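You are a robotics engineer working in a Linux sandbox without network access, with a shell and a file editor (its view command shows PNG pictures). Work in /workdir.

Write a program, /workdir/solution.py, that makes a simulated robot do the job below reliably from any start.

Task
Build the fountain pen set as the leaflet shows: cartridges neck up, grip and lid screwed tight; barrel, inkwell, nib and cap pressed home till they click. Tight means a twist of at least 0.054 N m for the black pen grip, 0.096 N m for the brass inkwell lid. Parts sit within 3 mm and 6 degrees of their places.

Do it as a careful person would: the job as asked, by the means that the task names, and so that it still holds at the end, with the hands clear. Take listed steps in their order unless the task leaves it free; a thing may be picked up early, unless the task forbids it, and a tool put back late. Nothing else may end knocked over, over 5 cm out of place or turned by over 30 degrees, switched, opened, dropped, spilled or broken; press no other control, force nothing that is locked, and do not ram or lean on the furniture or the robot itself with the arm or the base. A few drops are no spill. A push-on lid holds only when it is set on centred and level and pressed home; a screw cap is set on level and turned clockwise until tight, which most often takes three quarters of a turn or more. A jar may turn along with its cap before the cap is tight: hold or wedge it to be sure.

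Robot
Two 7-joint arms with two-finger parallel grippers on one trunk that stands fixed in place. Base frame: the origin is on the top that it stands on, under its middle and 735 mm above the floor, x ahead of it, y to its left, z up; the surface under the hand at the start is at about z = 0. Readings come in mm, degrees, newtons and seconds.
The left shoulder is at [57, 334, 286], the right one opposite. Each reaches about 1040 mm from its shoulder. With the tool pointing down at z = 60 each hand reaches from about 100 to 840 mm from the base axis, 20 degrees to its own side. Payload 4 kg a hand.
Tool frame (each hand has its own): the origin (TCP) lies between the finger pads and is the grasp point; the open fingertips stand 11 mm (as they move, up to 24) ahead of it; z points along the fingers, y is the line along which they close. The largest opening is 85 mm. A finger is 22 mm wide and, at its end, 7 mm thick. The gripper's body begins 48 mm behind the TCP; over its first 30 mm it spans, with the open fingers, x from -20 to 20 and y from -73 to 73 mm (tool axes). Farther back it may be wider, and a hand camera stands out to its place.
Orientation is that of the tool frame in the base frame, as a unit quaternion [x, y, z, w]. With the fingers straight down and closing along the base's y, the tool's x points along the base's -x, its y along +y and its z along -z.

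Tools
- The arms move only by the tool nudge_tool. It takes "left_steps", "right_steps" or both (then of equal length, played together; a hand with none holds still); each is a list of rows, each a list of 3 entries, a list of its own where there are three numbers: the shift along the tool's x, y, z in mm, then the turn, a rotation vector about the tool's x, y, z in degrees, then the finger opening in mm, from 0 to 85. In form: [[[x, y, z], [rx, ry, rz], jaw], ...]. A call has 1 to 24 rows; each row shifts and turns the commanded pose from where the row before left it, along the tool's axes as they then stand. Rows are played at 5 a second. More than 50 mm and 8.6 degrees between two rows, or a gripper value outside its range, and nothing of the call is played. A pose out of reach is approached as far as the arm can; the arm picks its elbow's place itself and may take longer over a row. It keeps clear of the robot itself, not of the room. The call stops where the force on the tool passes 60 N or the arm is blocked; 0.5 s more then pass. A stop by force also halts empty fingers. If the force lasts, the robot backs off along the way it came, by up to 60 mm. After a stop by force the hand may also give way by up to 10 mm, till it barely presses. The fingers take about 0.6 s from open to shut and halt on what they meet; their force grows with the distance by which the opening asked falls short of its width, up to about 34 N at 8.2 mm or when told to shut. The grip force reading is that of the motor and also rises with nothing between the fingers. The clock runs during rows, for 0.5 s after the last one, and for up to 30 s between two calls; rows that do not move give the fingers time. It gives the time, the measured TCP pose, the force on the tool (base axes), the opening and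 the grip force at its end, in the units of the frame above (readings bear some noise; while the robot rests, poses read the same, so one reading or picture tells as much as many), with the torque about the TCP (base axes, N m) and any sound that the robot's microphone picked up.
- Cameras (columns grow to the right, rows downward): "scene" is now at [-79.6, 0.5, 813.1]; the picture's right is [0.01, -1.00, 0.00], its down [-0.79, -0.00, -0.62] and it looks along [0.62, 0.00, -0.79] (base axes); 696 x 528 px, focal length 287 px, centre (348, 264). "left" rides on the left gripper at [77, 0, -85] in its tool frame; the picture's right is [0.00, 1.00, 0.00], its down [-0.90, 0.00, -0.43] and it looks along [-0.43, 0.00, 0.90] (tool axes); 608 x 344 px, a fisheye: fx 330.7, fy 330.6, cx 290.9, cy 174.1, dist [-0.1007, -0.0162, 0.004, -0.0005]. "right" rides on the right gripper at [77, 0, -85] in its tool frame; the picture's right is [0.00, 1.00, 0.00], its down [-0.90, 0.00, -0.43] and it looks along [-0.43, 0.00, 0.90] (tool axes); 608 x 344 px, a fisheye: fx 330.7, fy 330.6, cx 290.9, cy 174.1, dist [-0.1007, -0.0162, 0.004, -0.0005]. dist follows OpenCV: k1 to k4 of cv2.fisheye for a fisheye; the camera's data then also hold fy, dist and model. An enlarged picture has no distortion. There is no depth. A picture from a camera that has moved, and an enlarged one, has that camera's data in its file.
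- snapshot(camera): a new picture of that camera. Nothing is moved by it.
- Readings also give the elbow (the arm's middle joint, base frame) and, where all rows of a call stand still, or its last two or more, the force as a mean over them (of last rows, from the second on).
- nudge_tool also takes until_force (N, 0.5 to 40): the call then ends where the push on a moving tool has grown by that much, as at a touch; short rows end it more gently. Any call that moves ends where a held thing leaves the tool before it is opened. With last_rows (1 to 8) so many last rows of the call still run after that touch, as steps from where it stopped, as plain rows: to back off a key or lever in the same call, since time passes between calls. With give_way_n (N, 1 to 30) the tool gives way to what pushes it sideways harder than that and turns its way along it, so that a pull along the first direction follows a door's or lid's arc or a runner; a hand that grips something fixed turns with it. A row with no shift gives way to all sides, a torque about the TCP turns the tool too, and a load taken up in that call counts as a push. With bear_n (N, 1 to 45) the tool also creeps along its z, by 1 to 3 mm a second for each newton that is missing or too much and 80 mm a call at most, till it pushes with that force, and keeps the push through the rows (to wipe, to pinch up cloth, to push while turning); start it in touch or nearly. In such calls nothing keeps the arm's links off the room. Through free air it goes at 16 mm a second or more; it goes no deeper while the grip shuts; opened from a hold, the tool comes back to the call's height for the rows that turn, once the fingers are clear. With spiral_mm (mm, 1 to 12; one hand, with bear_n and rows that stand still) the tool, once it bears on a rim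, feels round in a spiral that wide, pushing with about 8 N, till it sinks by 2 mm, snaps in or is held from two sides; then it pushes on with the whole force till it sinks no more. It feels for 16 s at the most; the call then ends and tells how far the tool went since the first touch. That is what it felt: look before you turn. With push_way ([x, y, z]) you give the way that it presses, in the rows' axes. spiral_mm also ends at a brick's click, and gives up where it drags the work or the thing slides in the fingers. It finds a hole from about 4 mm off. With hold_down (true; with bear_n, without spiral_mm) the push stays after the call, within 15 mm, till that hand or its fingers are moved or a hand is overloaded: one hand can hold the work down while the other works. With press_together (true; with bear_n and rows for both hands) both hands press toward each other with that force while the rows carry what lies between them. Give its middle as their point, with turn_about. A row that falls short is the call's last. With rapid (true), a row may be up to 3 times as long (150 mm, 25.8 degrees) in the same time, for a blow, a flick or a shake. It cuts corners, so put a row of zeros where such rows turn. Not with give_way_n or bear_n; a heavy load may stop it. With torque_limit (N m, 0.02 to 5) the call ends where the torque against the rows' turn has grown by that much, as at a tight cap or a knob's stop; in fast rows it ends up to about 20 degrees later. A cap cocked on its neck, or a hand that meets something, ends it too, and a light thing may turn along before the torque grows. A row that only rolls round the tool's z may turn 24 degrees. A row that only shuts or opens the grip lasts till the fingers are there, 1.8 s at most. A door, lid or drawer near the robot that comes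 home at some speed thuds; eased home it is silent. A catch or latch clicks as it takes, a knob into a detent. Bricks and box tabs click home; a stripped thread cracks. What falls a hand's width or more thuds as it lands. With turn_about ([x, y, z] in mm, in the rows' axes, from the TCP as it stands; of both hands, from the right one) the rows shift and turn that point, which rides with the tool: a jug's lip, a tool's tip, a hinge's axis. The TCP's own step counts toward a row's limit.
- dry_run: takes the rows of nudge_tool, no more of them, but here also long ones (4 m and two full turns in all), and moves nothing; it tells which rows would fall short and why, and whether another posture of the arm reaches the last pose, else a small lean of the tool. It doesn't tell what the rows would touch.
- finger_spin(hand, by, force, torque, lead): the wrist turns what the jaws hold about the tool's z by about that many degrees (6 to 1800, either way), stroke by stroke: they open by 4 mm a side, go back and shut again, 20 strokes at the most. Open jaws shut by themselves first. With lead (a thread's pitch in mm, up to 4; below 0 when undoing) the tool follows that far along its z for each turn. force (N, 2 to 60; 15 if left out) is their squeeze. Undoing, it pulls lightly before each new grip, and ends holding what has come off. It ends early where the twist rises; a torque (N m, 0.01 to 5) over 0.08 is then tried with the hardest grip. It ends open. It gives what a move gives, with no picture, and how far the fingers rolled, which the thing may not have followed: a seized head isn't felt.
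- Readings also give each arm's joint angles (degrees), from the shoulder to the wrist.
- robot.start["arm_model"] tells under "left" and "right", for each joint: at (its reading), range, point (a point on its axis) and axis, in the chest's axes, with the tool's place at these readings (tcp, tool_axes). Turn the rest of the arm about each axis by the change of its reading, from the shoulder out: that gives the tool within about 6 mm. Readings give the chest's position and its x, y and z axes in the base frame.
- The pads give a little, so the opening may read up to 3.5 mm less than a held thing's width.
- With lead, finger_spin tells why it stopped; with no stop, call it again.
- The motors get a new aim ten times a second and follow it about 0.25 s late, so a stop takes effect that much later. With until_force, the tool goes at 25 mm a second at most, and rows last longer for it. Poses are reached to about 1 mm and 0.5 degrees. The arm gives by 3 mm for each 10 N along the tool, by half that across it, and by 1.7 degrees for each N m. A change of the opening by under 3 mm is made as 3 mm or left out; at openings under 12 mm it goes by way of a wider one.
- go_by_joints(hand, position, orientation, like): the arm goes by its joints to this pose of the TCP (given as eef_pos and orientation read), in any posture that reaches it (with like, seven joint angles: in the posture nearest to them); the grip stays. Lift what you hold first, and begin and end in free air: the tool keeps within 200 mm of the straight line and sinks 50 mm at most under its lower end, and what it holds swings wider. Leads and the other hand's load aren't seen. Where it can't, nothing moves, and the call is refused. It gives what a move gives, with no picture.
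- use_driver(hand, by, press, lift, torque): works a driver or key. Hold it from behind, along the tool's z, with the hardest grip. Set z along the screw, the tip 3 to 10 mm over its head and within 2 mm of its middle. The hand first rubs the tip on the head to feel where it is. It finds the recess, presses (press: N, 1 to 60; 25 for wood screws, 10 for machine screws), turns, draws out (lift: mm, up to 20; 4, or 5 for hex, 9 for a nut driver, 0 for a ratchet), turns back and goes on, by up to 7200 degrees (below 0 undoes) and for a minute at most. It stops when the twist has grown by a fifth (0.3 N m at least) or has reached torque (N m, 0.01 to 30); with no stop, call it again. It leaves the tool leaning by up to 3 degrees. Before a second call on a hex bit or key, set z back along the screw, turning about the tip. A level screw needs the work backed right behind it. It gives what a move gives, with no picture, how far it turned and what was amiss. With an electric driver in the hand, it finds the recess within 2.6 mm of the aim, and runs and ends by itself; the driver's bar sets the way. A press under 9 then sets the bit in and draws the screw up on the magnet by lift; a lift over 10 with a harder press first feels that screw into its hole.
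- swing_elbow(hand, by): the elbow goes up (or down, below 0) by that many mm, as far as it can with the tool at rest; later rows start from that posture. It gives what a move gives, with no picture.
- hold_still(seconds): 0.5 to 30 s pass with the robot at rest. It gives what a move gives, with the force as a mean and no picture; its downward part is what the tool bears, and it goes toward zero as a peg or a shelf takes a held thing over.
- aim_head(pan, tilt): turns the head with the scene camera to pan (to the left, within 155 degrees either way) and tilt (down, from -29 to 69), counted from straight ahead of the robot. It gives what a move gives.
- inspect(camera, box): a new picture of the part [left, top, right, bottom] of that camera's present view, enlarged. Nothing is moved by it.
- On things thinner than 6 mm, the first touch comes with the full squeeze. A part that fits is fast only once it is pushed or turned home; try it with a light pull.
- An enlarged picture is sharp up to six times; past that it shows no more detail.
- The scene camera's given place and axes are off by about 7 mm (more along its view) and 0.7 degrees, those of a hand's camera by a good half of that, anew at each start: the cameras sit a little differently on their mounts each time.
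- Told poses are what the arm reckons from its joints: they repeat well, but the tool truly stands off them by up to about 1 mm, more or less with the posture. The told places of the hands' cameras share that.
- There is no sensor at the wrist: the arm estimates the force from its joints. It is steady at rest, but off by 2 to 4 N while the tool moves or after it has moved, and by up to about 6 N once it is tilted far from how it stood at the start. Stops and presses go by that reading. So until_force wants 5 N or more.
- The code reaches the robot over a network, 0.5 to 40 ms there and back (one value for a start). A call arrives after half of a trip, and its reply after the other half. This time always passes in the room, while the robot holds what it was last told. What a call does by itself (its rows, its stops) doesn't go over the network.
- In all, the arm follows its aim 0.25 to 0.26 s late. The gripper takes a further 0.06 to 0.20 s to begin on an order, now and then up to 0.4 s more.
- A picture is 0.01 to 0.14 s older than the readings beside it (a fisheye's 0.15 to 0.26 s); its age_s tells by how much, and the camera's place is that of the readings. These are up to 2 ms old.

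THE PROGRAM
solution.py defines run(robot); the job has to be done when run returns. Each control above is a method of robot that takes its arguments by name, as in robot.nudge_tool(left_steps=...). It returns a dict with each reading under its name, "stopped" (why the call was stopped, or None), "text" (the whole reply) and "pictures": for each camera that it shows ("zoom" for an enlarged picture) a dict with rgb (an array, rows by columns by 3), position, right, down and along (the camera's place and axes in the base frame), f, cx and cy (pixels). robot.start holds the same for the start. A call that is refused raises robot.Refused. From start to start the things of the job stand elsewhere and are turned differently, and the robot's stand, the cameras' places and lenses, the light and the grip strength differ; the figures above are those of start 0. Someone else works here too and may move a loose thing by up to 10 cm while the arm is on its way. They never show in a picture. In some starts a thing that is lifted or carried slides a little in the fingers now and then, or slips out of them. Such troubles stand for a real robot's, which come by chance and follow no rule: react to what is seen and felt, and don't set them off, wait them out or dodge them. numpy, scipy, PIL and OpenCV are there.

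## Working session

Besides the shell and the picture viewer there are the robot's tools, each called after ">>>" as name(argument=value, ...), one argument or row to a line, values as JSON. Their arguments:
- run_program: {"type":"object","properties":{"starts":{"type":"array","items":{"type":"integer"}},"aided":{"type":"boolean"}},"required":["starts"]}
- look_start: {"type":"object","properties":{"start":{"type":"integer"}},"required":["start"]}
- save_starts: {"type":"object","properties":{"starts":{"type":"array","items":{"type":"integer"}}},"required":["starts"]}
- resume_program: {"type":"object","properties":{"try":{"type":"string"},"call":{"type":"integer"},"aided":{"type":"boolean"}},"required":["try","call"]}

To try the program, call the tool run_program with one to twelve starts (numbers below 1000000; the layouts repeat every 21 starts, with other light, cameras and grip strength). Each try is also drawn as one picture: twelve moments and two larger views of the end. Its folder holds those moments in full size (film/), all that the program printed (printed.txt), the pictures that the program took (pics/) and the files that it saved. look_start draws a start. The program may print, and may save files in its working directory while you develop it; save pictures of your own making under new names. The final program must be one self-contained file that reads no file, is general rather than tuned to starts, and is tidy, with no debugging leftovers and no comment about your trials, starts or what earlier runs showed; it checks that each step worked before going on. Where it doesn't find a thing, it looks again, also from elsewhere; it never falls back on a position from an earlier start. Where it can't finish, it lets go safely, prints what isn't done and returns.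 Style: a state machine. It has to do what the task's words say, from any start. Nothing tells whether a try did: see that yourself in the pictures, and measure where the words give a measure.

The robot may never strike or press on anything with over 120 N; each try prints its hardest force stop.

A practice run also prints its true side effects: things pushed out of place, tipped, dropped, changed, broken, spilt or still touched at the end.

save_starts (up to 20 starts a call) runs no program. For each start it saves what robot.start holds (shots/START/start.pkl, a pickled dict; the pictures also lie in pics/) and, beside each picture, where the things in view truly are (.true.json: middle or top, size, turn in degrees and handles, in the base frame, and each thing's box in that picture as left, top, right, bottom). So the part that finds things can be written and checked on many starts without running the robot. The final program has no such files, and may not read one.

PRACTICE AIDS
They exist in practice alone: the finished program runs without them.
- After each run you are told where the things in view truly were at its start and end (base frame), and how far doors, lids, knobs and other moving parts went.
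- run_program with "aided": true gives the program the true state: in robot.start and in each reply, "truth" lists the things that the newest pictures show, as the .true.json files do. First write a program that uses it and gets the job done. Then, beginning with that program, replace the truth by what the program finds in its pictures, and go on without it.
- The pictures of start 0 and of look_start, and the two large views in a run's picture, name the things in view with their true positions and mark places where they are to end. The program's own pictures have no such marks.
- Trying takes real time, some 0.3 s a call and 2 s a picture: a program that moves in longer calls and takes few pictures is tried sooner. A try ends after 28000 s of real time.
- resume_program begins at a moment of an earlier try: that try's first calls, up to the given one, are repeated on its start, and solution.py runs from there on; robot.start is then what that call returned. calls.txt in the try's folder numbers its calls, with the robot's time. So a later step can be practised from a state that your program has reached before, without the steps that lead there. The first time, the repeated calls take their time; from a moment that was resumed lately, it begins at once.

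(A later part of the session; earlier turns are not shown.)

```bash
cd /workdir/dev/src; cat 5_*.py 6_*.py
```

```text
# ------------------------------------------------------------------- world

@dataclass(frozen=True)
class Kind:
    """What is known of a loose thing."""
    shape: Shape
    colour: str             # the material that gives it away
    symmetry: float         # the turn after which it is the same again; 0 if it is round
    width: float = 0.0      # between the pads, held from above
    pinch: float = 0.0      # the height of the fingertips on it, held from above
    headings: tuple = ()    # where the hand's camera may be, seen from it
    waist: float = 0.0      # the height on it of the pads' middle, held crosswise

    @property
    def area(self):
        """About how large it shows."""
        return 0.7 * np.sort(np.ptp(self.shape.corners, axis=0))[1:].prod()

    @property
    def banks(self):
        """How far the hand may lean to the side to grasp it where it lies."""
        return (0,) if 0 < self.symmetry < 360 else (0, 10, -10)


ALL_ROUND = tuple(range(0, 360, 15))
CAP_FACET = 30  # the cap has twelve flats, and only keeps its roll between the pads on two of them
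KINDS = {
    "stand": Kind(STAND, "green", 360),
    "inkwell": Kind(INKWELL, "blue", 90, 42.0, 14.0, (0, 90, 180, 270), 0.0),
    "lid": Kind(LID, "brass", 0, 32.0, 3.5, ALL_ROUND, -6.0),
    "barrel": Kind(BARREL, "peach", 60, 15.0, 36.0, (30, 90, 150, 210, 270, 330), 18.0),
    "cap": Kind(CAP, "peach", 360, 16.2, 22.0, (0, CAP_FACET, -CAP_FACET), 1.0),
    "grip": Kind(GRIP, "black", 0, 11.6, 19.0, ALL_ROUND, 3.0),
    "cartridge": Kind(CARTRIDGE, "blue", 0, 7.4, 38.0, ALL_ROUND, 21.0),
    "nib": Kind(NIB, "brass", 360, 8.4, 12.0, ALL_ROUND, -3.0),
}
FIXTURES = {
    "board": (BOARD, Pose()),
    "pen rack": (PEN_RACK, Pose((-125, 70, 0))),
    "cartridge rack": (CARTRIDGE_RACK, Pose((202, -70, 0))),
    "peg": (PEG, Pose((-260.4, 14.8, 0))),
}
RACKED = {"barrel": (-70, 70, 0), "nib": (-180, 70, 4),
          "cartridge 1": (157, -70, 0), "cartridge 2": (202, -70, 0), "cartridge 3": (247, -70, 0)}
LOOSE = ["stand", "inkwell", "lid", "barrel", "cap", "grip", "cartridge 1", "cartridge 2", "cartridge 3", "nib"]


def kind_of(name):
    return KINDS[name.split()[0]]


def middle_of(shape, pose):
    return pose.place(shape.length / 2 * Z)


@dataclass
class Hold:
    """A part in a hand, with its pose in the tool's frame."""
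    arm: Arm
    name: str
    part: Pose
    aside: bool = False  # it is only held to be set down where there is more room

    @property
    def slant(self):
        """The angle between the part's axis and the hand's: 0 if its top is toward the hand."""
        return 180 - self.part.tilt


class Relief:
    """The height of what stands on the table, cell by cell."""

    CELL, CORNER, SIZE = 2.0, vec(-100, -800), (500, 800)

    def __init__(self, things):
        self.heights, self.widened = np.zeros(self.SIZE, np.float32), {}
        for shape, pose in things:
            for solid in shape.solids:
                cells = self.cells(pose.place(solid.corners))
                area = tuple(slice(low, high + 1) for low, high in zip(cells.min(0), cells.max(0)))
                spots = np.moveaxis(np.mgrid[area], 0, -1) * self.CELL + self.CORNER
                normals = solid.normals @ pose.axes.T
                limits = (solid.offsets + normals @ pose.origin - spots @ normals[:, :2].T) / (normals[:, 2] + 1e-9)
                top = limits[..., normals[:, 2] > -1e-9].min(-1)
                bottom = limits[..., normals[:, 2] <= -1e-9].max(-1)
                self.heights[area] = np.maximum(self.heights[area], np.where(top > bottom, top, 0))

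    def cells(self, points):
        return np.clip(np.round((points[..., :2] - self.CORNER) / self.CELL).astype(int), 0, np.array(self.SIZE) - 1)

    def under(self, points, margin=0):
        """The greatest height within the margin of each point; the least, if the margin is below 0."""
        if margin not in self.widened:
            across = 2 * round(abs(margin) / self.CELL) + 1
            kernel = cv2.getStructuringElement(cv2.MORPH_ELLIPSE, (across, across))
            self.widened[margin] = (cv2.dilate if margin > 0 else cv2.erode)(self.heights, kernel)
        cells = self.cells(points)
        return self.widened[margin][cells[..., 0], cells[..., 1]]


class World:
    """Where things are: fixtures and loose things in the base frame, built-in parts in the stand's."""

    def __init__(self):
        self.fixed, self.loose, self.built = {}, {}, {}
        self.last_relief = None, None

    def lay_board(self, board, leaflet):
        self.fixed = {name: (shape, board @ pose) for name, (shape, pose) in FIXTURES.items()}
        self.fixed["leaflet"] = (LEAFLET, leaflet)
        self.loose = {name: board @ Pose(spot) for name, spot in RACKED.items() if name not in self.built}

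    @property
    def board(self):
        return self.fixed["board"][1]

    @property
    def stand(self):
        return self.loose["stand"]

    def shape(self, name):
        if name == "stand":
            return Group([(STAND, Pose()), *((kind_of(part).shape, pose) for part, pose in self.built.items())])
        return kind_of(name).shape

    def things(self, without=()):
        poses = dict(self.loose)
        if "stand" in poses and "stand" not in without:
            poses.update({name: self.stand @ pose for name, pose in self.built.items()})
        things = {**self.fixed, **{name: (kind_of(name).shape, pose) for name, pose in poses.items()}}
        return [thing for name, thing in things.items() if name not in without]

    def racked(self, name):
        return name in RACKED and name in self.loose and near(self.loose[name], self.board @ Pose(RACKED[name]), 5, 20)

    def column(self, spot):
        """The parts that are built in at a spot of the stand, from the bottom up."""
        return [name for name, pose in self.built.items() if np.allclose(pose.origin[:2], spot)]

    def top_at(self, spot):
        return self.stand.origin[2] + max(self.built[name].origin[2] + kind_of(name).shape.length for name in self.column(spot))

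    def relief(self, without=()):
        things = self.things(without)
        key = [pose.origin.tolist() + pose.axes.tolist() for _, pose in things]
        if key != self.last_relief[0]:
            self.last_relief = key, Relief(things)
        return self.last_relief[1]


# -------------------------------------------------------------------- eyes

MOUNT = Pose((76.9, -0.1, -84.45), rot(-25.5 * Y) @ np.column_stack([Y, -X, Z]))
SCENERY = Group(FIXTURES.values())
ANGULAR = ("stand", "inkwell", "barrel")
LIKELY = 0.55  # the least score of a thing newly found from afar
SURE = 0.6     # a score that needs no second look
AT_REST = vec(5, 5, 0, 0, 0, 5)  # how far a fit may move a thing that rests on something


@dataclass
class Fit:
    pose: Pose
    score: float


def best_fit(fits):
    return max(fits, key=lambda fit: fit.score, default=Fit(Pose(), 0.0))


def camera_of(shot):
    axes = np.column_stack([shot["right"], shot["down"], shot["along"]])
    return Pose(shot["position"], Rotation.from_matrix(axes).as_matrix())


def grid(xs, ys, zs):
    return vec(*itertools.product(xs, ys, zs))


def around(point, radius):
    return point + radius * unit(grid((-1, 0, 1), (-1, 0, 1), (-1, 0, 1)) + 1e-9)


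def resting_poses(name, floor, picture, pixel):
    """Lists of poses on a floor with the thing's middle at a pixel: standing, lying and upside down."""
    kind = kind_of(name)
    turns = np.arange(0, kind.symmetry, 12) if name in ANGULAR else [0]
    standing = [rot(turn * Z) for turn in turns]
    level_axes = [lying((0, 0, 0), toward).axes for toward in range(0, 360, 12)]
    attitudes = [standing] if name == "stand" else [standing, level_axes, [axes @ rot(180 * X) for axes in standing]]

    def resting(axes):
        middle = axes @ (kind.shape.length / 2 * Z)
        height = floor - (kind.shape.corners @ axes.T)[:, 2].min() + middle[2]
        return Pose(picture.lift(pixel, height) - middle, axes)

    return [[resting(axes) for axes in attitude] for attitude in attitudes]


def settled(picture, shape, pose, relief):
    """The pose of a lying thing that looks the same in the picture, but rests on what is under it."""
    slopes, spans = line(0.7, 0.01, 1.0), shape.skin[:, 2] - shape.length / 2
    for _ in range(2):
        skin, ends = pose.place(shape.skin), pose.place([0 * Z, shape.length * Z])
        rises = (relief.under(skin, -2) - skin[:, 2] - slopes * spans).max(1)
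        heights = ends[:, 2] + rises.min() + slopes[rises.argmin()] * shape.length * vec(-0.5, 0.5)
        foot, top = map(picture.lift, picture.project(ends), heights)
        pose = pose.turned(turn_between(pose.axes[:, 2], top - foot), ends.mean(0)).shifted((foot + top) / 2 - ends.mean(0))
    return pose


def with_roll_seen(picture, name, pose):
    """The pose of the cap or the nib, turned about its axis to where the clip or the blade shows."""
    if name == "cap":
        picture = picture.screened([(CAP, pose)], pose.origin, 100)
    mark = CLIP if name == "cap" else NIB
    fit = best_fit(Fit(pose.spun(turn), picture.scores(mark, pose.spun(turn), blur=0.3)[0]) for turn in range(0, 360, 4))
    if fit.score < SEEN:
        return pose.spun(bearing(-pose.local(picture.camera.origin)))
    return refine(picture, mark, fit.pose, vec(0, 0, 0, 0, 0, 5), pose.axes, reaches=(0.5, 0.4))


class Eyes:
    """Takes pictures, finds things in them and keeps the world up to date."""

    def __init__(self, link, world):
        self.link, self.world = link, world
        self.lenses = link.readings["pictures"]
        self.mounts = {"left": MOUNT, "right": MOUNT}
        self.tones = dict.fromkeys(self.lenses, (0, 0, 0))
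        self.head = Pose()
        self.refuted = []  # finds that a close look didn't bear out

    def zoom(self, name, camera, points):
        """An enlarged shot of the part of a camera's view that takes in the points."""
        lens, seen = self.lenses[name], camera.local(points)
        off = np.linalg.norm(seen[:, :2], axis=1, keepdims=True) + 1e-9
        angles = np.arctan2(off, seen[:, 2:])
        pixels = (lens["cx"], lens["cy"]) + lens["f"] * seen[:, :2] / off * (np.tan(angles) if name == "scene" else angles)
        box = np.clip([pixels.min(0), pixels.max(0)], 0, lens["rgb"].shape[1::-1])
        return self.link.call("inspect", camera=name, box=[int(side) for side in box.ravel()])["pictures"]["zoom"]

    def from_head(self, points):
        return Picture(self.zoom("scene", self.head, points), self.head, self.tones["scene"])

    def from_hand(self, arm, points):
        """A picture from a hand's camera; its data also give the best reading of the tool's pose."""
        self.link.call("hold_still", seconds=0.5)
        shot = self.zoom(arm.name, arm.tool @ MOUNT, points)
        arm.note(camera_of(shot) @ MOUNT.inverse())
        return Picture(shot, arm.tool @ self.mounts[arm.name], self.tones[arm.name], [(finger_shapes(arm.width), arm.tool)])

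    def find_board(self):
        """Finds the board and the leaflet behind it with the head's camera."""
        self.link.call("aim_head", pan=0, tilt=62)
        self.link.call("hold_still", seconds=0.5)
        shot = self.link.call("snapshot", camera="scene")["pictures"]["scene"]
        self.head = camera_of(shot)
        ahead = vec(320, 0, BOARD_TOP)
        self.tones["scene"] = Picture(shot, self.head).tone_at(ahead + disc(90, 10))
        whole = Picture(shot, self.head, self.tones["scene"])
        board, _ = search(whole, SCENERY, [upright(ahead, yaw) for yaw in range(0, 360, 3)], disc(200, 10))
        picture = self.from_head(board.place(grid((-420, 420), (-190, 190), (0,))))
        board, _ = search(picture, SCENERY, [board.spun(turn) for turn in (0, -1, 1, -2, 2)], disc(16, 2))
        seen = refine(picture, SCENERY, board, vec(10, 10, 10, 1, 1, 1), reaches=(8, 5, 3, 2))
        if picture.scores(SCENERY, seen, blur=1.5)[0] < SEEN:
            raise Setback("the board is not in sight")
        behind = board.at_height(0) @ Pose((0, 300, 0))
        leaflet, _ = search(whole, LEAFLET, [behind.spun(turn) for turn in range(-12, 13, 3)], disc(120, 5))
        self.world.lay_board(seen, leaflet)
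        self.move_board(upright(seen.origin, seen.yaw).at_height(BOARD_TOP))

    def move_board(self, board):
        """Takes over a better pose of the board, and corrects the head camera's pose to agree with it."""
        change = board @ self.world.board.inverse()
        leaflet = change @ self.world.fixed["leaflet"][1]
        self.head = change @ self.head
        self.world.lay_board(board, upright(leaflet.origin, leaflet.yaw).at_height(0))

    def calibrate(self, arm, rack):
        """With the open hand over a rack: finds how the hand's camera sits and sees, and returns the rack's middle."""
        shape, pose = self.world.fixed[rack]
        self.tones[arm.name] = (0, 0, 0)
        picture = self.from_hand(arm, around(pose.origin, 120))
        self.tones[arm.name] = picture.tone_at(pose.origin + disc(100, 5))
        picture.tones -= np.float32(self.tones[arm.name])

        fingers = Picture(self.zoom(arm.name, MOUNT, grid((-25, 25), (-55, 55), (-55, 25))), MOUNT, self.tones[arm.name])
        right, down, along = MOUNT.axes.T
        hand, score = search(fingers, OPEN_HAND, map(Pose, line(16, 1, along)), disc(11, 0.75, (right, down)))
        self.mounts[arm.name] = refine(fingers, OPEN_HAND, hand, vec(3, 3, 3, 0.6, 0.6, 0.6)).inverse() @ MOUNT
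        picture.camera = arm.tool @ self.mounts[arm.name]

        picture = picture.screened([(kind_of(name).shape, part) for name, part in self.world.loose.items()], pose.origin, 120)
        pose, _ = search(picture, shape, [pose.spun(turn) for turn in (0, -2, 2)], disc(36, 2))
        pose = refine(picture, shape, pose, AT_REST, reaches=(3, 2, 1.2, 0.8))
        if min(score, picture.scores(shape, pose)[0]) < SEEN:
            raise Setback(f"the {arm.name} hand's camera doesn't see its fingers over the {rack}")
        return pose.origin

    def survey(self, without=()):
        """Confirms the loose things where they were, and searches for the others."""
        board = self.world.board
        pictures = [self.from_head(board.place(grid((-30 * side, 520 * side), (-220, 230), (0,)))) for side in (-1, 1)]
        names = [name for name in LOOSE if name not in self.world.built and name not in without]
        for name in [name for name in names if name in self.world.loose and not self.world.racked(name)]:
            fit = self.match(name, pictures, [self.world.loose[name]], 4)
            if fit.score < SEEN or not near(fit.pose, self.world.loose[name], 3, 10):
                self.keep(name, self.second_look(name, fit))
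        for name in [name for name in names if name not in self.world.loose]:
            self.keep(name, best_fit(self.second_look(name, fit) for fit in self.find(name, pictures)), LIKELY)

    def scan(self, arm, spot, names):
        """Searches for things round a spot with a hand's camera."""
        pictures = [self.from_hand(arm, around(spot + offset, 130)) for offset in grid((-90, 90), (-90, 90), (0,))]
        for name in names:
            self.keep(name, best_fit(self.find(name, pictures)))

    def keep(self, name, fit, least=SEEN):
        self.world.loose[name] = fit.pose
        if fit.score < least:
            del self.world.loose[name]

    def doubted(self, name, fit):
        """A fit with less of a score if it is upside down, or lies where the thing was looked for in vain."""
        middle = middle_of(kind_of(name).shape, fit.pose)
        refutals = sum(other == name and np.linalg.norm(middle - spot) < 20 for other, spot in self.refuted)
        return Fit(fit.pose, fit.score - 0.04 * (fit.pose.tilt > 150) - 0.08 * refutals)

    def second_look(self, name, fit):
        if fit.score >= SURE:
            return fit
        shape = self.world.shape(name)
        picture = self.from_head(around(middle_of(shape, fit.pose), shape.span / 2 + 60))
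        return self.doubted(name, self.match(name, [picture], [fit.pose], 4))

    def match(self, name, pictures, poses, reach, expected=False):
        """The best fit of a resting thing near one of the poses, in the picture that shows most of it."""
        shape = self.world.shape(name)
        middle = middle_of(shape, poses[0])
        picture = max(pictures, key=lambda picture: picture.inset(middle))
        picture = picture.screened(self.world.things([name]), middle, shape.span / 2 + reach)
        pose, _ = search(picture, shape, poses, disc(reach, max(1.0, reach / 8)))
        lies = 30 < pose.tilt < 150
        if lies:
            pose = settled(picture, shape, pose, self.world.relief([name]))
        give = AT_REST * (1, 1, 1, 1, 1, lies or name in ANGULAR)
        if give[5]:
            pose, _ = search(picture, shape, [pose.turned(turn * Z, middle_of(shape, pose)) for turn in (0, -3, 3, -6, 6)],
                             disc(3, 1))
        pose = refine(picture, shape, pose, give)
        return Fit(pose, picture.bears_out(shape, pose) if expected else picture.scores(shape, pose)[0])

    def find(self, name, pictures):
        """The likeliest fits of a thing, tried in all its ways of resting on the unexplained patches of its colour."""
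        kind, relief, board = kind_of(name), self.world.relief(), self.world.board
        patches = [(abs(np.log(area / kind.area)), pixel, picture) for picture in pictures
                   for area, pixel in picture.patches(kind.colour, self.world.things(), board.origin)
                   if area < 4 * kind.area and np.all(np.abs(board.local(picture.lift(pixel, BOARD_TOP))[:2]) < (530, 270))]
        fits = []
        for _, pixel, picture in sorted(patches, key=lambda patch: patch[0])[:7]:
            floors = {round(float(relief.under(picture.lift(pixel, z)))) for z in (0, 15, 35)}
            for floor in [BOARD_TOP] if name == "stand" else [floor for floor in floors if floor < 35]:
                for poses in resting_poses(name, floor, picture, pixel):
                    fit = self.match(name, pictures, poses, 27 if name == "stand" else 12)
                    skin = fit.pose.place(kind.shape.skin)
                    buried = np.mean(skin[:, 2] < relief.under(skin, -2) - 2)
                    if buried < 0.03:
                        fits.append(self.doubted(name, fit))
            if best_fit(fits).score >= SURE:
                return [best_fit(fits)]
        return sorted(fits, key=lambda fit: -fit.score)[:3]

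    def sight(self, arm, name):
        """Looks closely at a loose thing from the hand that is over it."""
        shape, pose = self.world.shape(name), self.world.loose[name]
        picture = self.from_hand(arm, around(middle_of(shape, pose), shape.span / 2 + 22))
        fit = self.match(name, [picture], [pose], 12)
        if not self.world.racked(name):
            flipped = self.match(name, [picture], [pose @ Pose(shape.length * Z, rot(180 * X))], 12)
            fit = flipped if flipped.score > fit.score + 0.03 else fit
            if name in ("cap", "nib"):
                fit.pose = with_roll_seen(picture, name, fit.pose)
        self.keep(name, fit)
        if name not in self.world.loose:
            self.refuted.append((name, middle_of(shape, pose)))
            raise Setback(f"the {name} is no longer where it was")

    def in_hand(self, picture, hold):
        """Corrects the pose of a held part, which may have slid or swung between the pads; returns it in the base frame."""
        shape, tool = kind_of(hold.name).shape, hold.arm.tool
        pose, pads = tool @ hold.part, tool.place(12 * Z)
        slides = line(12, 0.5, pose.axes[:, 2])
        fits = []
        for turn in line(20, 1, 1.0).ravel():
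            swung = pose.turned(turn * tool.axes[:, 1], pads)
            merits = picture.edge_scores(Rims(shape), swung, slides, 0.4) - 0.02 * np.hypot(np.linalg.norm(slides, axis=1), turn / 2)
            fits.append(Fit(swung.shifted(slides[merits.argmax()]), merits.max()))
        spin = 3 * (0 < kind_of(hold.name).symmetry < 360)
        pose = best_fit(fits).pose if not near(best_fit(fits).pose, pose, 2, 4) else pose
        pose = refine(picture, shape, pose, vec(0.5, 0.7, 0.15, 0.5, 1.0, spin), tool.axes, (1.2, 0.7, 0.5), pads)
        if hold.name == "cap" and hold.slant < 45:
            pose = with_roll_seen(picture, "cap", pose)
            off_flat = wrap(bearing(pose.axes.T @ tool.axes[:, 1]), CAP_FACET)
            pose = pose.spun(off_flat / 2 if abs(off_flat) < 7 else 0)
        hold.part = tool.inverse() @ pose
        return pose

    def offered(self, taker, hold, offer):
        """Corrects the pose of a part that is held out to the taking hand, as that hand's camera sees it."""
        shape, pose = kind_of(hold.name).shape, offer @ hold.part
        middle = middle_of(shape, pose)
        picture = self.from_hand(taker, around(middle, shape.span / 2 + 15))
        picture = picture.screened([(finger_shapes(hold.arm.width), offer)], middle, 100)
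        swung = [pose.turned(turn * offer.axes[:, 1], offer.place(20 * Z)) for turn in range(-18, 19, 3)]
        fits = []
        for poses, shifts, doubt in (([pose], disc(4, 0.75, picture.camera.axes.T[:2]), 0.0),
                                     (swung, disc(12, 1, offer.axes.T[::2]), 0.05)):
            found = refine(picture, shape, search(picture, shape, poses, shifts)[0], vec(1, 1, 1, 1.5, 1.5, 0), pose.axes)
            fits.append(Fit(found, picture.bears_out(shape, found) - doubt))
        fit = best_fit(fits)
        if fit.score >= SEEN:
            hold.part = offer.inverse() @ (with_roll_seen(picture, "cap", fit.pose) if hold.name == "cap" else fit.pose)

    def host(self, picture, step):
        """Fits the stand, then the parts that the step's part goes on; returns the stand's frame as these have it."""
        self.keep("stand", self.match("stand", [picture], [self.world.stand], 10, expected=True))
        if "stand" not in self.world.loose:
            raise Setback("the stand is no longer where it was")
        stand = self.world.stand
        under = [name for name in self.world.column(step.spot) if name != step.part][-2:]
        if not under:
            return stand
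        column = Group((kind_of(name).shape, self.world.built[name]) for name in under)
        top = stand.place((*step.spot, column.length))
        picture = picture.screened(self.world.things(under), top, 80)
        pose, _ = search(picture, column, [stand], disc(4, 0.75))
        return refine(picture, column, pose, vec(2, 2, 0.1, 1, 1, 2), reaches=(1.2, 0.7, 0.5), about=top)

    def barrel_turn(self, arm, step):
        """How far the barrel under the step's part stands turned in its socket, counter-clockwise."""
        barrel = self.world.built["barrel"]
        middle = middle_of(BARREL, self.world.stand @ barrel)
        picture = self.from_hand(arm, np.vstack([around(middle + 25 * Z, 45), around(middle - 25 * Z, 50)]))
        barrel = self.host(picture, step) @ barrel
        picture = picture.screened(self.world.things(["barrel"]), middle, 80)
        barrel = refine(picture, BARREL, barrel, vec(0.5, 0.5, 0.3, 0.5, 0.5, 8), reaches=(1.2, 0.7, 0.5, 0.4))
        return wrap(barrel.yaw - self.world.stand.yaw, 60)

    def seated(self, arm, step):
        """Looks at a part that was let go on the stand; returns its pose, or None if it isn't there."""
        shape, believed = kind_of(step.part).shape, self.world.built[step.part]
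        middle = middle_of(shape, self.world.stand @ believed)
        picture = self.from_hand(arm, np.vstack([around(middle, shape.span / 2 + 10), around(middle - 30 * Z, 50)]))
        host = self.host(picture, step)
        picture = picture.screened(self.world.things([step.part]), middle, shape.span)
        heights = np.arange(step.home - 1, max(step.let_go, believed.origin[2]) + 8, 4)
        pose, _ = search(picture, shape, [host @ believed.at_height(z) for z in heights], line(2, 1, host.axes[:, 2]))
        slides = line(5, 0.25, host.axes[:, 2])
        pose = pose.shifted(slides[picture.edge_scores(Rims(shape), pose, slides, 0.3).argmax()])
        pose = refine(picture, shape, pose, vec(0.3, 0.3, 0.5, 0.7, 0.7, 0), reaches=(1.2, 0.7, 0.5), about=pose.origin)
        if picture.bears_out(shape, pose) < SEEN:
            return None
        self.world.built[step.part] = believed.at_height(host.local(pose.origin)[2])
        return pose
```

```bash
cd /workdir/dev/src; cat 2_*.py 3_*.py; cat ../clip_t.py ../clip_data.py
```

```text
# ------------------------------------------------------------------ shapes

BOARD_TOP = 9.0


class Solid:
    """A convex body between two outlines, given counter-clockwise, at two heights."""

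    def __init__(self, material, heights, foot, top=None):
        self.material, self.smooth = material, len(foot) > 8
        self.foot, self.top = (np.column_stack([outline, np.full(len(foot), z)])
                               for outline, z in zip((foot, foot if top is None else top), heights))
        self.sides = unit(np.cross(np.roll(self.foot, -1, 0) - self.foot, self.top - self.foot))
        self.normals = np.vstack([self.sides, -Z, Z])
        self.offsets = np.r_[(self.sides * self.foot).sum(1), -heights[0], heights[1]]

    @property
    def corners(self):
        return np.vstack([self.foot, self.top])

    def hides(self, points, eye):
        depth = self.offsets - 0.1 - points @ self.normals.T
        rate = (eye - points) @ self.normals.T + 1e-9
        enter = np.where(rate < 0, depth / rate, 0).max(1)
        leave = np.where(rate > 0, depth / rate, 1).min(1)
        return enter < leave

    def edges(self, eye, spacing):
        """Points on the rims and on those sides that show as lines, with the lines' directions."""
        facing = ((eye - self.foot) * self.sides).sum(1) > 0
        shown = facing != np.roll(facing, 1) if self.smooth else facing | np.roll(facing, 1)
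        starts = np.vstack([self.foot, self.top, self.foot[shown]])
        spans = np.vstack([np.roll(self.foot, -1, 0), np.roll(self.top, -1, 0), self.top[shown]]) - starts
        ends = np.r_[0, np.cumsum(np.linalg.norm(spans, axis=1))]
        line, share = np.divmod(np.interp(np.arange(spacing / 2, ends[-1], spacing), ends, np.arange(len(ends))), 1)
        line = line.astype(int)
        return starts[line] + share[:, None] * spans[line], unit(spans[line])

    def skin(self, spacing):
        """Points spread over the whole surface."""
        count = len(self.foot)
        around = np.r_[0, np.cumsum(np.linalg.norm(np.roll(self.foot, -1, 0) - self.foot, axis=1))]
        along = np.arange(spacing / 2, around[-1], spacing)
        foot, top = (np.column_stack([np.interp(along, around, ring[np.arange(count + 1) % count, k]) for k in range(3)])
                     for ring in (self.foot, self.top))
        levels = round((top[0, 2] - foot[0, 2]) / spacing + 0.3)
        points = [foot + (k + 0.5) / levels * (top - foot) for k in range(levels)]
        for ring in (self.foot, self.top):
            low, high = ring.min(0), ring.max(0)
            cells = np.maximum(np.round((high - low) / spacing), 1)
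            grid = low + (np.indices(cells.astype(int)).reshape(3, -1).T + 0.5) * (high - low) / cells
            points.append(grid[(grid @ self.normals.T < self.offsets + 1e-6).all(1)])
        return np.vstack(points)


def circle(radius, at=(0, 0), corners=36, first=0.0):
    angles = np.radians(first + np.arange(corners) * 360 / corners)
    return radius * np.column_stack([np.cos(angles), np.sin(angles)]) + at


def hexagon(flats):
    return circle(flats / np.sqrt(3), corners=6, first=30)


def oblong(half_x, half_y, at=(0, 0)):
    return vec((1, 1), (-1, 1), (-1, -1), (1, -1)) * (half_x, half_y) + at


def rod(material, heights, radius, top_radius=None, at=(0, 0)):
    return Solid(material, heights, circle(radius, at), circle(top_radius or radius, at))


def mouth(height, outline, material="hole"):
    """The opening of a hole, as a thin patch on the face that it is sunk in."""
    return Solid(material, (height - 0.15, height + 0.15), outline)


class Shape:
    """A thing made of solids, with its foot at z = 0; `grain` is the spacing of its sample points."""

    def __init__(self, grain, *solids):
        self.grain, self.solids = grain, solids
        self.corners = np.vstack([solid.corners for solid in solids])
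        self.length = float(np.round(self.corners[:, 2].max()))
        self.span = np.ptp(self.corners, axis=0).max()
        skins = [solid.skin(2 * grain) for solid in solids]
        self.skin = np.vstack(skins)
        self.materials = np.repeat([solid.material for solid in solids], [len(skin) for skin in skins])

    def hides(self, points, eye):
        middle = self.length / 2 * Z
        rays = unit(eye - points)
        near = np.linalg.norm(np.cross(middle - points, rays), axis=1) < np.linalg.norm(self.corners - middle, axis=1).max()
        hidden = np.zeros(len(points), bool)
        if near.any():
            hidden[near] = np.any([solid.hides(points[near], eye) for solid in self.solids], 0)
        return hidden

    def edges(self, eye):
        points, directions = map(np.vstack, zip(*(solid.edges(eye, self.grain) for solid in self.solids)))
        shown = ~self.hides(points, eye)
        return points[shown], directions[shown]


class Group:
    """Shapes that keep their poses to one another."""

    def __init__(self, members):
        self.members = list(members)
        self.corners = np.vstack([pose.place(shape.corners) for shape, pose in self.members])
        self.length, self.span = self.corners[:, 2].max(), np.ptp(self.corners, axis=0).max()
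        self.skin = np.vstack([pose.place(shape.skin) for shape, pose in self.members])
        self.materials = np.concatenate([shape.materials for shape, _ in self.members])

    def hides(self, points, eye):
        return np.any([shape.hides(pose.local(points), pose.local(eye)) for shape, pose in self.members], 0)

    def edges(self, eye):
        lines = [(pose, *shape.edges(pose.local(eye))) for shape, pose in self.members]
        points = np.vstack([pose.place(points) for pose, points, _ in lines])
        shown = ~self.hides(points, eye)
        return points[shown], np.vstack([directions @ pose.axes.T for pose, _, directions in lines])[shown]


class Rims:
    """The edges of a shape that run across its axis; they alone tell where it is along that axis."""

    def __init__(self, shape):
        self.shape, self.length = shape, shape.length

    def edges(self, eye):
        points, directions = self.shape.edges(eye)
        across = np.abs(directions[:, 2]) < 0.1
        return points[across], directions[across]


class Wire:
    """Lines that always show and black spots between them, each with its mirror image in y."""

    length = 0.0

    def __init__(self, lines, spots):
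        ends = np.vstack([vec(*lines), vec(*lines) * (1, -1, 1)])
        self.points = np.vstack([np.linspace(a, b, 12) for a, b in ends])
        self.directions = np.repeat(unit(ends[:, 1] - ends[:, 0]), 12, 0)
        self.skin = np.vstack([spots, vec(*spots) * (1, -1, 1)])
        self.materials = np.full(len(self.skin), "hole")

    def hides(self, points, eye):
        return np.zeros(len(points), bool)

    def edges(self, eye):
        return self.points, self.directions


BARREL = Shape(1.2, Solid("peach", (0, 70), hexagon(15)), mouth(70, circle(5.5)))
CARTRIDGE = Shape(0.8, rod("blue", (0, 63.5), 3.68), rod("pale", (63.5, 69), 3.68, 2.3), rod("pale", (69, 73), 2.3))
GRIP = Shape(0.7, mouth(0, circle(3.9)), rod("black", (0, 6.9), 4.95), rod("brass", (6.9, 12), 7.2),
             rod("black", (12, 31), 5.8), rod("black", (31, 35), 5.8, 5.1), mouth(35, circle(3.3)))
NIB = Shape(0.5, rod("black", (0, 10), 3.0), rod("brass", (10, 17), 4.2), rod("black", (17, 29), 2.4, 1.0, (0, 0.4)),
            Solid("brass", (17, 23.3), oblong(2.4, 0.25, (0, -0.9)), oblong(3.2, 0.25, (0, -0.9))),
            Solid("brass", (23.3, 33.6), oblong(3.2, 0.25, (0, -0.9)), oblong(0.1, 0.25, (0, -0.9))))
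CAP = Shape(1.0, mouth(0, circle(6.6)), rod("brass", (1, 4.9), 8.25), rod("peach", (0, 52.1), 8.1),
            rod("peach", (52.1, 53.6), 8.1, 6.6))
CLIP = Shape(0.6, Solid("brass", (14.5, 48), oblong(0.45, 1.3, (9.5, 0))))
INKWELL = Shape(1.5, Solid("blue", (0, 31), oblong(21, 21)), rod("brass", (31, 40), 13), mouth(40, circle(8.9)))
LID = Shape(1.2, mouth(0, circle(13.5), "brass"), rod("brass", (0, 11.1), 16), rod("brass", (11.1, 13), 15.1, 0.1))
STAND = Shape(2.0, Solid("green", (0, 21), oblong(92, 42)), mouth(21, oblong(22, 22, (-58, 0)), "green"),
              rod("brass", (21, 24), 16), rod("brass", (24, 48), 12), mouth(48, hexagon(15.3)),
              *(rod("brass", (21, 42), 6, at=(58, y)) for y in (-17.8, 17.8)),
              *(mouth(42, circle(4.2, (58, y))) for y in (-17.8, 17.8)))
BOARD = Shape(8.0, Solid("cream", (-BOARD_TOP, 0), oblong(380, 150)))
PEN_RACK = Shape(2.5, Solid("wood", (0, 14), oblong(80, 20)), mouth(14, circle(6)))
CARTRIDGE_RACK = Shape(2.5, Solid("wood", (0, 14), oblong(70, 20)))
PEG = Shape(1.0, rod("wood", (0, 11.5), 5.1))
LEAFLET = Shape(8.0, Solid("cream", (0, 265), oblong(210, 96), oblong(210, 1)))

OPEN_HAND = Wire(lines=[((9.4, 43.65, 9.82), (9.4, 48.65, 9.82)), ((7, 42.65, 11), (-7, 42.65, 11)),
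                        ((-10.9, 42.65, 6), (-10.9, 42.65, -24)), ((-10.9, 42.95, -26.3), (-10.9, 44.95, -26.3)),
                        ((10.9, 44.65, -26.3), (10.9, 47.15, -26.3)), ((10.9, 44.23, 6), (10.9, 44.23, -22)),
                        ((10.9, 49.32, 7), (10.9, 49.32, -12)), ((10.68, 8.4, -48.76), (10.68, 14.7, -48.76)),
                        ((10.68, 1.56, -50.45), (10.68, 7.04, -48.97)), ((10.68, 15.26, -49.3), (10.68, 15.26, -51.3))],
                 spots=[(x, 42.65, z) for x in (-8, 0, 8) for z in (-22, -8, 7)])


def fingertip(opening):
    """How far the fingertips stand ahead of the TCP."""
    return float(np.interp(opening, [0, 20, 32, 40, 50, 60, 72, 85], [24.2, 24.1, 23.4, 22.5, 21, 18.8, 15.5, 11]))


def hand_boxes(opening):
    """The hand as boxes in the tool frame, each as its spans in x, y and z; the fingers come first."""
    inner, tip = opening / 2, fingertip(opening)
    finger = [((-11, 11), (inner, inner + 6.7), (tip - 37.4, tip)),
              ((-7.5, 7.5), (inner + 6.7, inner + 13), (-20, tip - 6)),
              ((-14, 14), (inner + 5, inner + 34), (-40, tip - 42))]
    mirrored = [(xs, (-ys[1], -ys[0]), zs) for xs, ys, zs in finger]
    return finger + mirrored + [
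        ((-20, 20), (-74, 74), (-80, -44)), ((-20, 20), (-42, 42), (-140, -80)), ((-30, 30), (-31, 31), (-140, -80)),
        ((-38, 38), (-20, 20), (-140, -80)), ((-55, -30), (-15, 15), (-120, -84)), ((37, 99), (-14, 14), (-122, -83)),
        ((-47, 80), (-47, 47), (-200, -140))]


def finger_shapes(opening):
    return Shape(20.0, *(Solid("black", zs, oblong(np.ptp(xs) / 2, np.ptp(ys) / 2, (np.mean(xs), np.mean(ys))))
                         for xs, ys, zs in hand_boxes(opening)[:6]))


# ------------------------------------------------------------------ vision

# A material's logarithmic brightness, redness and blueness, against the board's.
TONES = {
    "cream": ((-0.5, 0.5), (-0.06, 0.02), (-0.03, 0.12)),
    "wood": ((-0.8, 0.2), (0.12, 0.21), (-0.38, -0.18)),
    "peach": ((-1.0, 0.3), (0.24, 0.45), (-0.32, -0.05)),
    "brass": ((-1.5, 0.6), (0.05, 0.38), (-1.6, -0.45)),
    "blue": ((-1.8, 0.0), (-0.6, 0.2), (0.25, 1.3)),
    "green": ((-1.4, 0.3), (-0.45, -0.09), (-0.1, 0.12)),
    "black": ((-3.5, -1.0), (-0.08, 0.18), (-0.25, 0.15)),
    "hole": ((-4.0, -0.9), (-2.0, 2.0), (-2.0, 2.0)),
    "pale": ((-0.5, 0.4), (-0.1, 0.02), (0.09, 0.25)),
}
TONE_SLACK = vec(0.3, 0.04, 0.08)
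EDGE_WEIGHTS = vec(1.0, 3.0, 1.5)
UNSURE = 0.4  # the score of a thing that is hidden
SEEN = 0.5    # the least score of a thing that shows
NO_SHIFT = np.zeros((1, 3))


def tones_of(rgb):
    red, green, blue = np.moveaxis(np.log(rgb.astype(np.float32) + 6), -1, 0)
    return np.stack([green, red - green, blue - green], -1)


def sample(image, pixels):
    flat = pixels.reshape(-1, pixels.shape[-2], 2).astype(np.float32)
    return cv2.remap(image, flat, None, cv2.INTER_LINEAR).reshape(pixels.shape[:-1] + image.shape[2:])


def thinned(rows, count):
    return rows[np.linspace(0, len(rows) - 1, min(count, len(rows))).astype(int)]


class Picture:
    """An enlarged picture, with its camera's pose and what hides things from it."""

    def __init__(self, shot, camera, board_tone=(0, 0, 0), screens=()):
        self.camera, self.screens = camera, list(screens)
        self.focal, self.centre = shot["f"], vec(shot["cx"], shot["cy"]) - 0.5
        self.size = vec(*shot["rgb"].shape[1::-1])
        self.tones = cv2.GaussianBlur(tones_of(shot["rgb"]), (0, 0), 0.8) - np.float32(board_tone)
        self.maps = {}

    def project(self, points):
        seen = self.camera.local(points)
        return self.centre + self.focal * seen[..., :2] / np.maximum(seen[..., 2:], 1)

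    def lift(self, pixel, height):
        """The point at a given height that shows at a pixel."""
        ray = self.camera.axes @ np.r_[(pixel - self.centre) / self.focal, 1]
        return self.camera.origin + ray * (height - self.camera.origin[2]) / ray[2]

    def scale(self, point):
        """Pixels for each mm."""
        return self.focal / self.camera.local(point)[2]

    def inset(self, point):
        """How far inside the picture's border a point shows, in pixels."""
        pixel = self.project(point)
        return min(*pixel, *(self.size - pixel))

    def screened(self, things, point, radius):
        """The same picture, with those of the things as screens that may hide something near a point."""
        picture = copy.copy(self)
        picture.screens = list(self.screens)
        for shape, pose in things:
            pixels = (self.project(pose.place(shape.corners)) - self.project(point)) / self.scale(point)
            if shape is not BOARD and np.all(pixels.min(0) < radius) and np.all(pixels.max(0) > -radius):
                picture.screens.append((shape, pose))
        return picture

    def shows(self, points):
        pixels = self.project(points)
        shown = ((pixels > 2) & (pixels < self.size - 3)).all(-1)
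        for shape, pose in self.screens:
            shown &= ~shape.hides(pose.local(points), pose.local(self.camera.origin))
        return shown

    def likeness(self, material):
        """From 0 to 1 for each pixel: how well its colour goes with a material."""
        if material not in self.maps:
            low, high = np.float32(TONES[material]).T
            beyond = np.maximum(np.maximum(low - self.tones, self.tones - high), 0) / np.float32(TONE_SLACK)
            self.maps[material] = np.exp(-(beyond ** 2).sum(-1))
        return self.maps[material]

    def patches(self, material, things, near):
        """The area and middle pixel of each patch of a material where no known thing shows in that colour."""
        scale = self.scale(near)
        mask = (cv2.GaussianBlur(self.likeness(material), (0, 0), scale) > 0.5).astype(np.uint8)
        for shape, pose in [*self.screens, *things]:
            for solid in shape.solids:
                if solid.material in (material, "hole") or shape is LEAFLET:
                    hull = cv2.convexHull(np.clip(self.project(pose.place(solid.corners)), -9999, 9999).astype(np.int32))
                    cv2.fillConvexPoly(mask, hull, 0)
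                    cv2.polylines(mask, [hull], True, 0, round(5 * scale) + 1)
        _, _, stats, middles = cv2.connectedComponentsWithStats(mask)
        return [(area, middle) for area, middle in zip(stats[1:, cv2.CC_STAT_AREA] / scale ** 2, middles[1:]) if area > 15]

    def tone_at(self, points):
        return np.median(sample(self.tones, self.project(points[self.shows(points)])), 0)

    def lines(self, blur):
        """For each pixel, the doubled angle of the edge there as a vector up to 1 long."""
        blur = round(max(blur, 0.8), 1)
        if blur not in self.maps:
            soft = cv2.GaussianBlur(self.tones * np.float32(EDGE_WEIGHTS), (0, 0), blur)
            down, right = (blur * slope for slope in np.gradient(soft, axis=(0, 1)))
            power = (right ** 2 + down ** 2).sum(-1, keepdims=True) + 0.06 ** 2
            self.maps[blur] = np.stack([(right ** 2 - down ** 2).sum(-1), 2 * (right * down).sum(-1)], -1) / power
        return self.maps[blur]

    def outline(self, shape, pose):
        """The shape's edge points that show, in its own frame, and the edges' normals in the picture."""
        points, directions = shape.edges(pose.local(self.camera.origin))
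        shown = self.shows(pose.place(points))
        points, directions = points[shown], directions[shown]
        along = unit(self.project(pose.place(points + 0.1 * directions)) - self.project(pose.place(points)) + 1e-9)
        return points, along[:, ::-1] * (1, -1)

    def edge_scores(self, shape, pose, shifts=NO_SHIFT, blur=0.5):
        """Up to 1 for each shift of the pose: how well the shape's edges show there."""
        points, normals = (thinned(rows, max(80000 // len(shifts), 150)) for rows in self.outline(shape, pose))
        if len(points) < 10:
            return np.zeros(len(shifts))
        doubled = np.column_stack([normals[:, 0] ** 2 - normals[:, 1] ** 2, 2 * normals.prod(1)])
        found = sample(self.lines(blur * self.scale(pose.origin)), self.project(pose.place(points) + shifts[:, None]))
        return (found * doubled).sum(-1).mean(1)

    def scores(self, shape, pose, shifts=NO_SHIFT, blur=0.5, enough=0.7):
        """Up to 1 for each shift of the pose: how well the shape's edges and colours show there.

        The score tends to UNSURE if less than the share `enough` of the shape is in view.
        """
        skin, materials = (thinned(rows, max(160000 // len(shifts), 300)) for rows in (shape.skin, shape.materials))
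        facing = ~shape.hides(skin, pose.local(self.camera.origin))
        shown = facing & self.shows(pose.place(skin))
        if shown.sum() < 5:
            return np.zeros(len(shifts))
        colours, weights = [], []
        for material in sorted(set(materials[shown])):
            spots = pose.place(skin[shown & (materials == material)])
            colours.append(sample(self.likeness(material), self.project(spots + shifts[:, None])).mean(1))
            weights.append(np.sqrt(len(spots)))
        both = (self.edge_scores(shape, pose, shifts, blur) + np.average(colours, 0, weights)) / 2
        return UNSURE + min(1.0, shown.sum() / facing.sum() / enough) * (both - UNSURE)

    def bears_out(self, shape, pose):
        """The score of a thing where it is expected; for that, a small part of it in view will do."""
        return self.scores(shape, pose, enough=0.1)[0]

    def crossings(self, pixels, normals, reach):
        """For each pixel, the offset along its normal to the clearest edge near it, and that edge's weight."""
        steps = np.linspace(-reach - 1, reach + 1, int(4 * reach) + 5)
        rows = sample(self.tones, pixels[:, None] + steps[:, None] * normals[:, None]) * EDGE_WEIGHTS
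        slope = np.linalg.norm(rows[:, 2:] - rows[:, :-2], axis=-1)
        steps = steps[1:-1]
        peaks = (slope[:, 1:-1] >= slope[:, :-2]) & (slope[:, 1:-1] > slope[:, 2:])
        merit = peaks * slope[:, 1:-1] / (slope[:, 1:-1] + 0.1) * np.exp(-(steps[1:-1] / reach) ** 2)
        best = merit.argmax(1)
        before, at, after = (slope[np.arange(len(best)), best + k] for k in range(3))
        between = (before - after) / (2 * np.minimum(before - 2 * at + after, -1e-6))
        return steps[best + 1] + np.clip(between, -1, 1) * (steps[1] - steps[0]), merit.max(1)


def line(reach, step, direction):
    return np.arange(-(reach // step), reach // step + 1)[:, None] * step * direction


def disc(reach, step, plane=(X, Y)):
    shifts = (line(reach, step, plane[0])[:, None] + line(reach, step, plane[1])).reshape(-1, 3)
    return shifts[np.linalg.norm(shifts, axis=1) <= reach]


def search(picture, shape, poses, shifts):
    """The best of the poses, each tried at all the shifts, and its score."""
    blur = 0.6 * np.linalg.norm(np.diff(shifts, axis=0), axis=1).min()
    tried = [(picture.scores(shape, pose, shifts, blur), pose) for pose in poses]
    scores, pose = max(tried, key=lambda entry: entry[0].max())
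    return pose.shifted(shifts[scores.argmax()]), scores.max()


def refine(picture, shape, start, give, frame=np.eye(3), reaches=(2.0, 1.2, 0.7, 0.5), about=None):
    """Fits the shape's edges to the picture's.

    `give` tells how far the pose may leave its start: along the frame's three axes, then round them.
    """
    about = start.place(shape.length / 2 * Z) if about is None else about
    scale = picture.scale(about)

    def moved(change):
        return start.turned(frame @ (change[3:] * give[3:]), about).shifted(frame @ (change[:3] * give[:3]))

    def misfit(change):
        gaps = ((picture.project(moved(change).place(points)) - pixels) * normals).sum(1) - offsets
        gaps = gaps / (0.25 * reach)
        return np.r_[np.sign(gaps) * np.sqrt(weights * np.log1p(gaps ** 2) * 60 / len(gaps)), change]

    change = np.zeros(6)
    for reach in np.maximum(np.multiply(reaches, scale), 1.5):
        points, normals = picture.outline(shape, moved(change))
        if len(points) < 20:
            break
        pixels = picture.project(moved(change).place(points))
        offsets, weights = picture.crossings(pixels, normals, reach)
        change = least_squares(misfit, change, method="lm", max_nfev=60).x
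    return moved(change)


from rp import *
D=pickle.load(open('/workdir/dev/clips.pkl','rb')); ims=[]
for tag,n,shot,cam,scr,tone,pose,o in D:
    pic=Picture(shot,Pose(*cam),tone); pose=Pose(*pose); pic=pic.screened([(CAP,pose)],pose.origin,100)
    sc=np.array([pic.scores(CLIP,pose.spun(t),blur=.3)[0] for t in range(0,360,4)]); b=pose.spun(4*sc.argmax())
    print(len(ims),tag,n,'best %.2f at %d, to camera %.0f; yaw %.0f/%s'%(sc.max(),wrap(4*sc.argmax()),bearing(b.local(pic.camera.origin)),bearing(b.axes[:,0]),o['yaw']))
    pts=pic.project(pose.place(CAP.corners)); c=(pts.min(0)+pts.max(0))/2; h=np.ptp(pts,axis=0).max()*.58
    im=cv2.warpAffine(shot['rgb'],np.array([[1,0,h-c[0]],[0,1,h-c[1]]])*100/h,(200,200),flags=cv2.INTER_AREA); cv2.putText(im,str(len(ims)),(3,14),0,.5,(0,255,0)); ims.append(im)
ims+=[ims[0]*0]*(-len(ims)%8); cv2.imwrite('/tmp/a.png',np.vstack([np.hstack(ims[i:i+8]) for i in range(0,len(ims),8)])[...,::-1])
from rp import *
G.log=open('/dev/null','w'); data=[]
orig=with_roll_seen
def spy(picture,name,pose,*a):
    if name=='cap':
        o=[o for o in G.truth if o['name'].endswith('cap')][0]
        data.append((tag,G.n,fk.shots[-1],pp(picture.camera),[(pp(p)) for s,p in picture.screens],tone,pp(pose),o))
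    return orig(picture,name,pose,*a)
import builtins
import lib; lib.with_roll_seen=spy
for r in sorted(glob.glob('/workdir/runs/0[23]*')):
    if not os.path.exists(r+'/rec.pkl') or r[-10:-7] in('034','035','036'): continue
    R=records(r); seen=set()
    for m in [x for x in R if x[0]=='mark' and x[2] in('Eyes.sight','Eyes.offered','Job.aim') and x[4]['steps'][:1]==['cap']]:
        tag=os.path.basename(r)+' '+m[2].split('.')[1]
        try:
            j,fk,f=setup(r,m,R); arm=j.hold.arm if m[2]=='Job.aim' else f.args[0]; tone=j.eyes.tones[arm.name]; f()
        except (Stop,Setback) as e: pass
u={}
for d in data: u.setdefault((d[0],d[1]),d)
pickle.dump(list(u.values()),open('/workdir/dev/clips.pkl','wb')); print(len(u))
```

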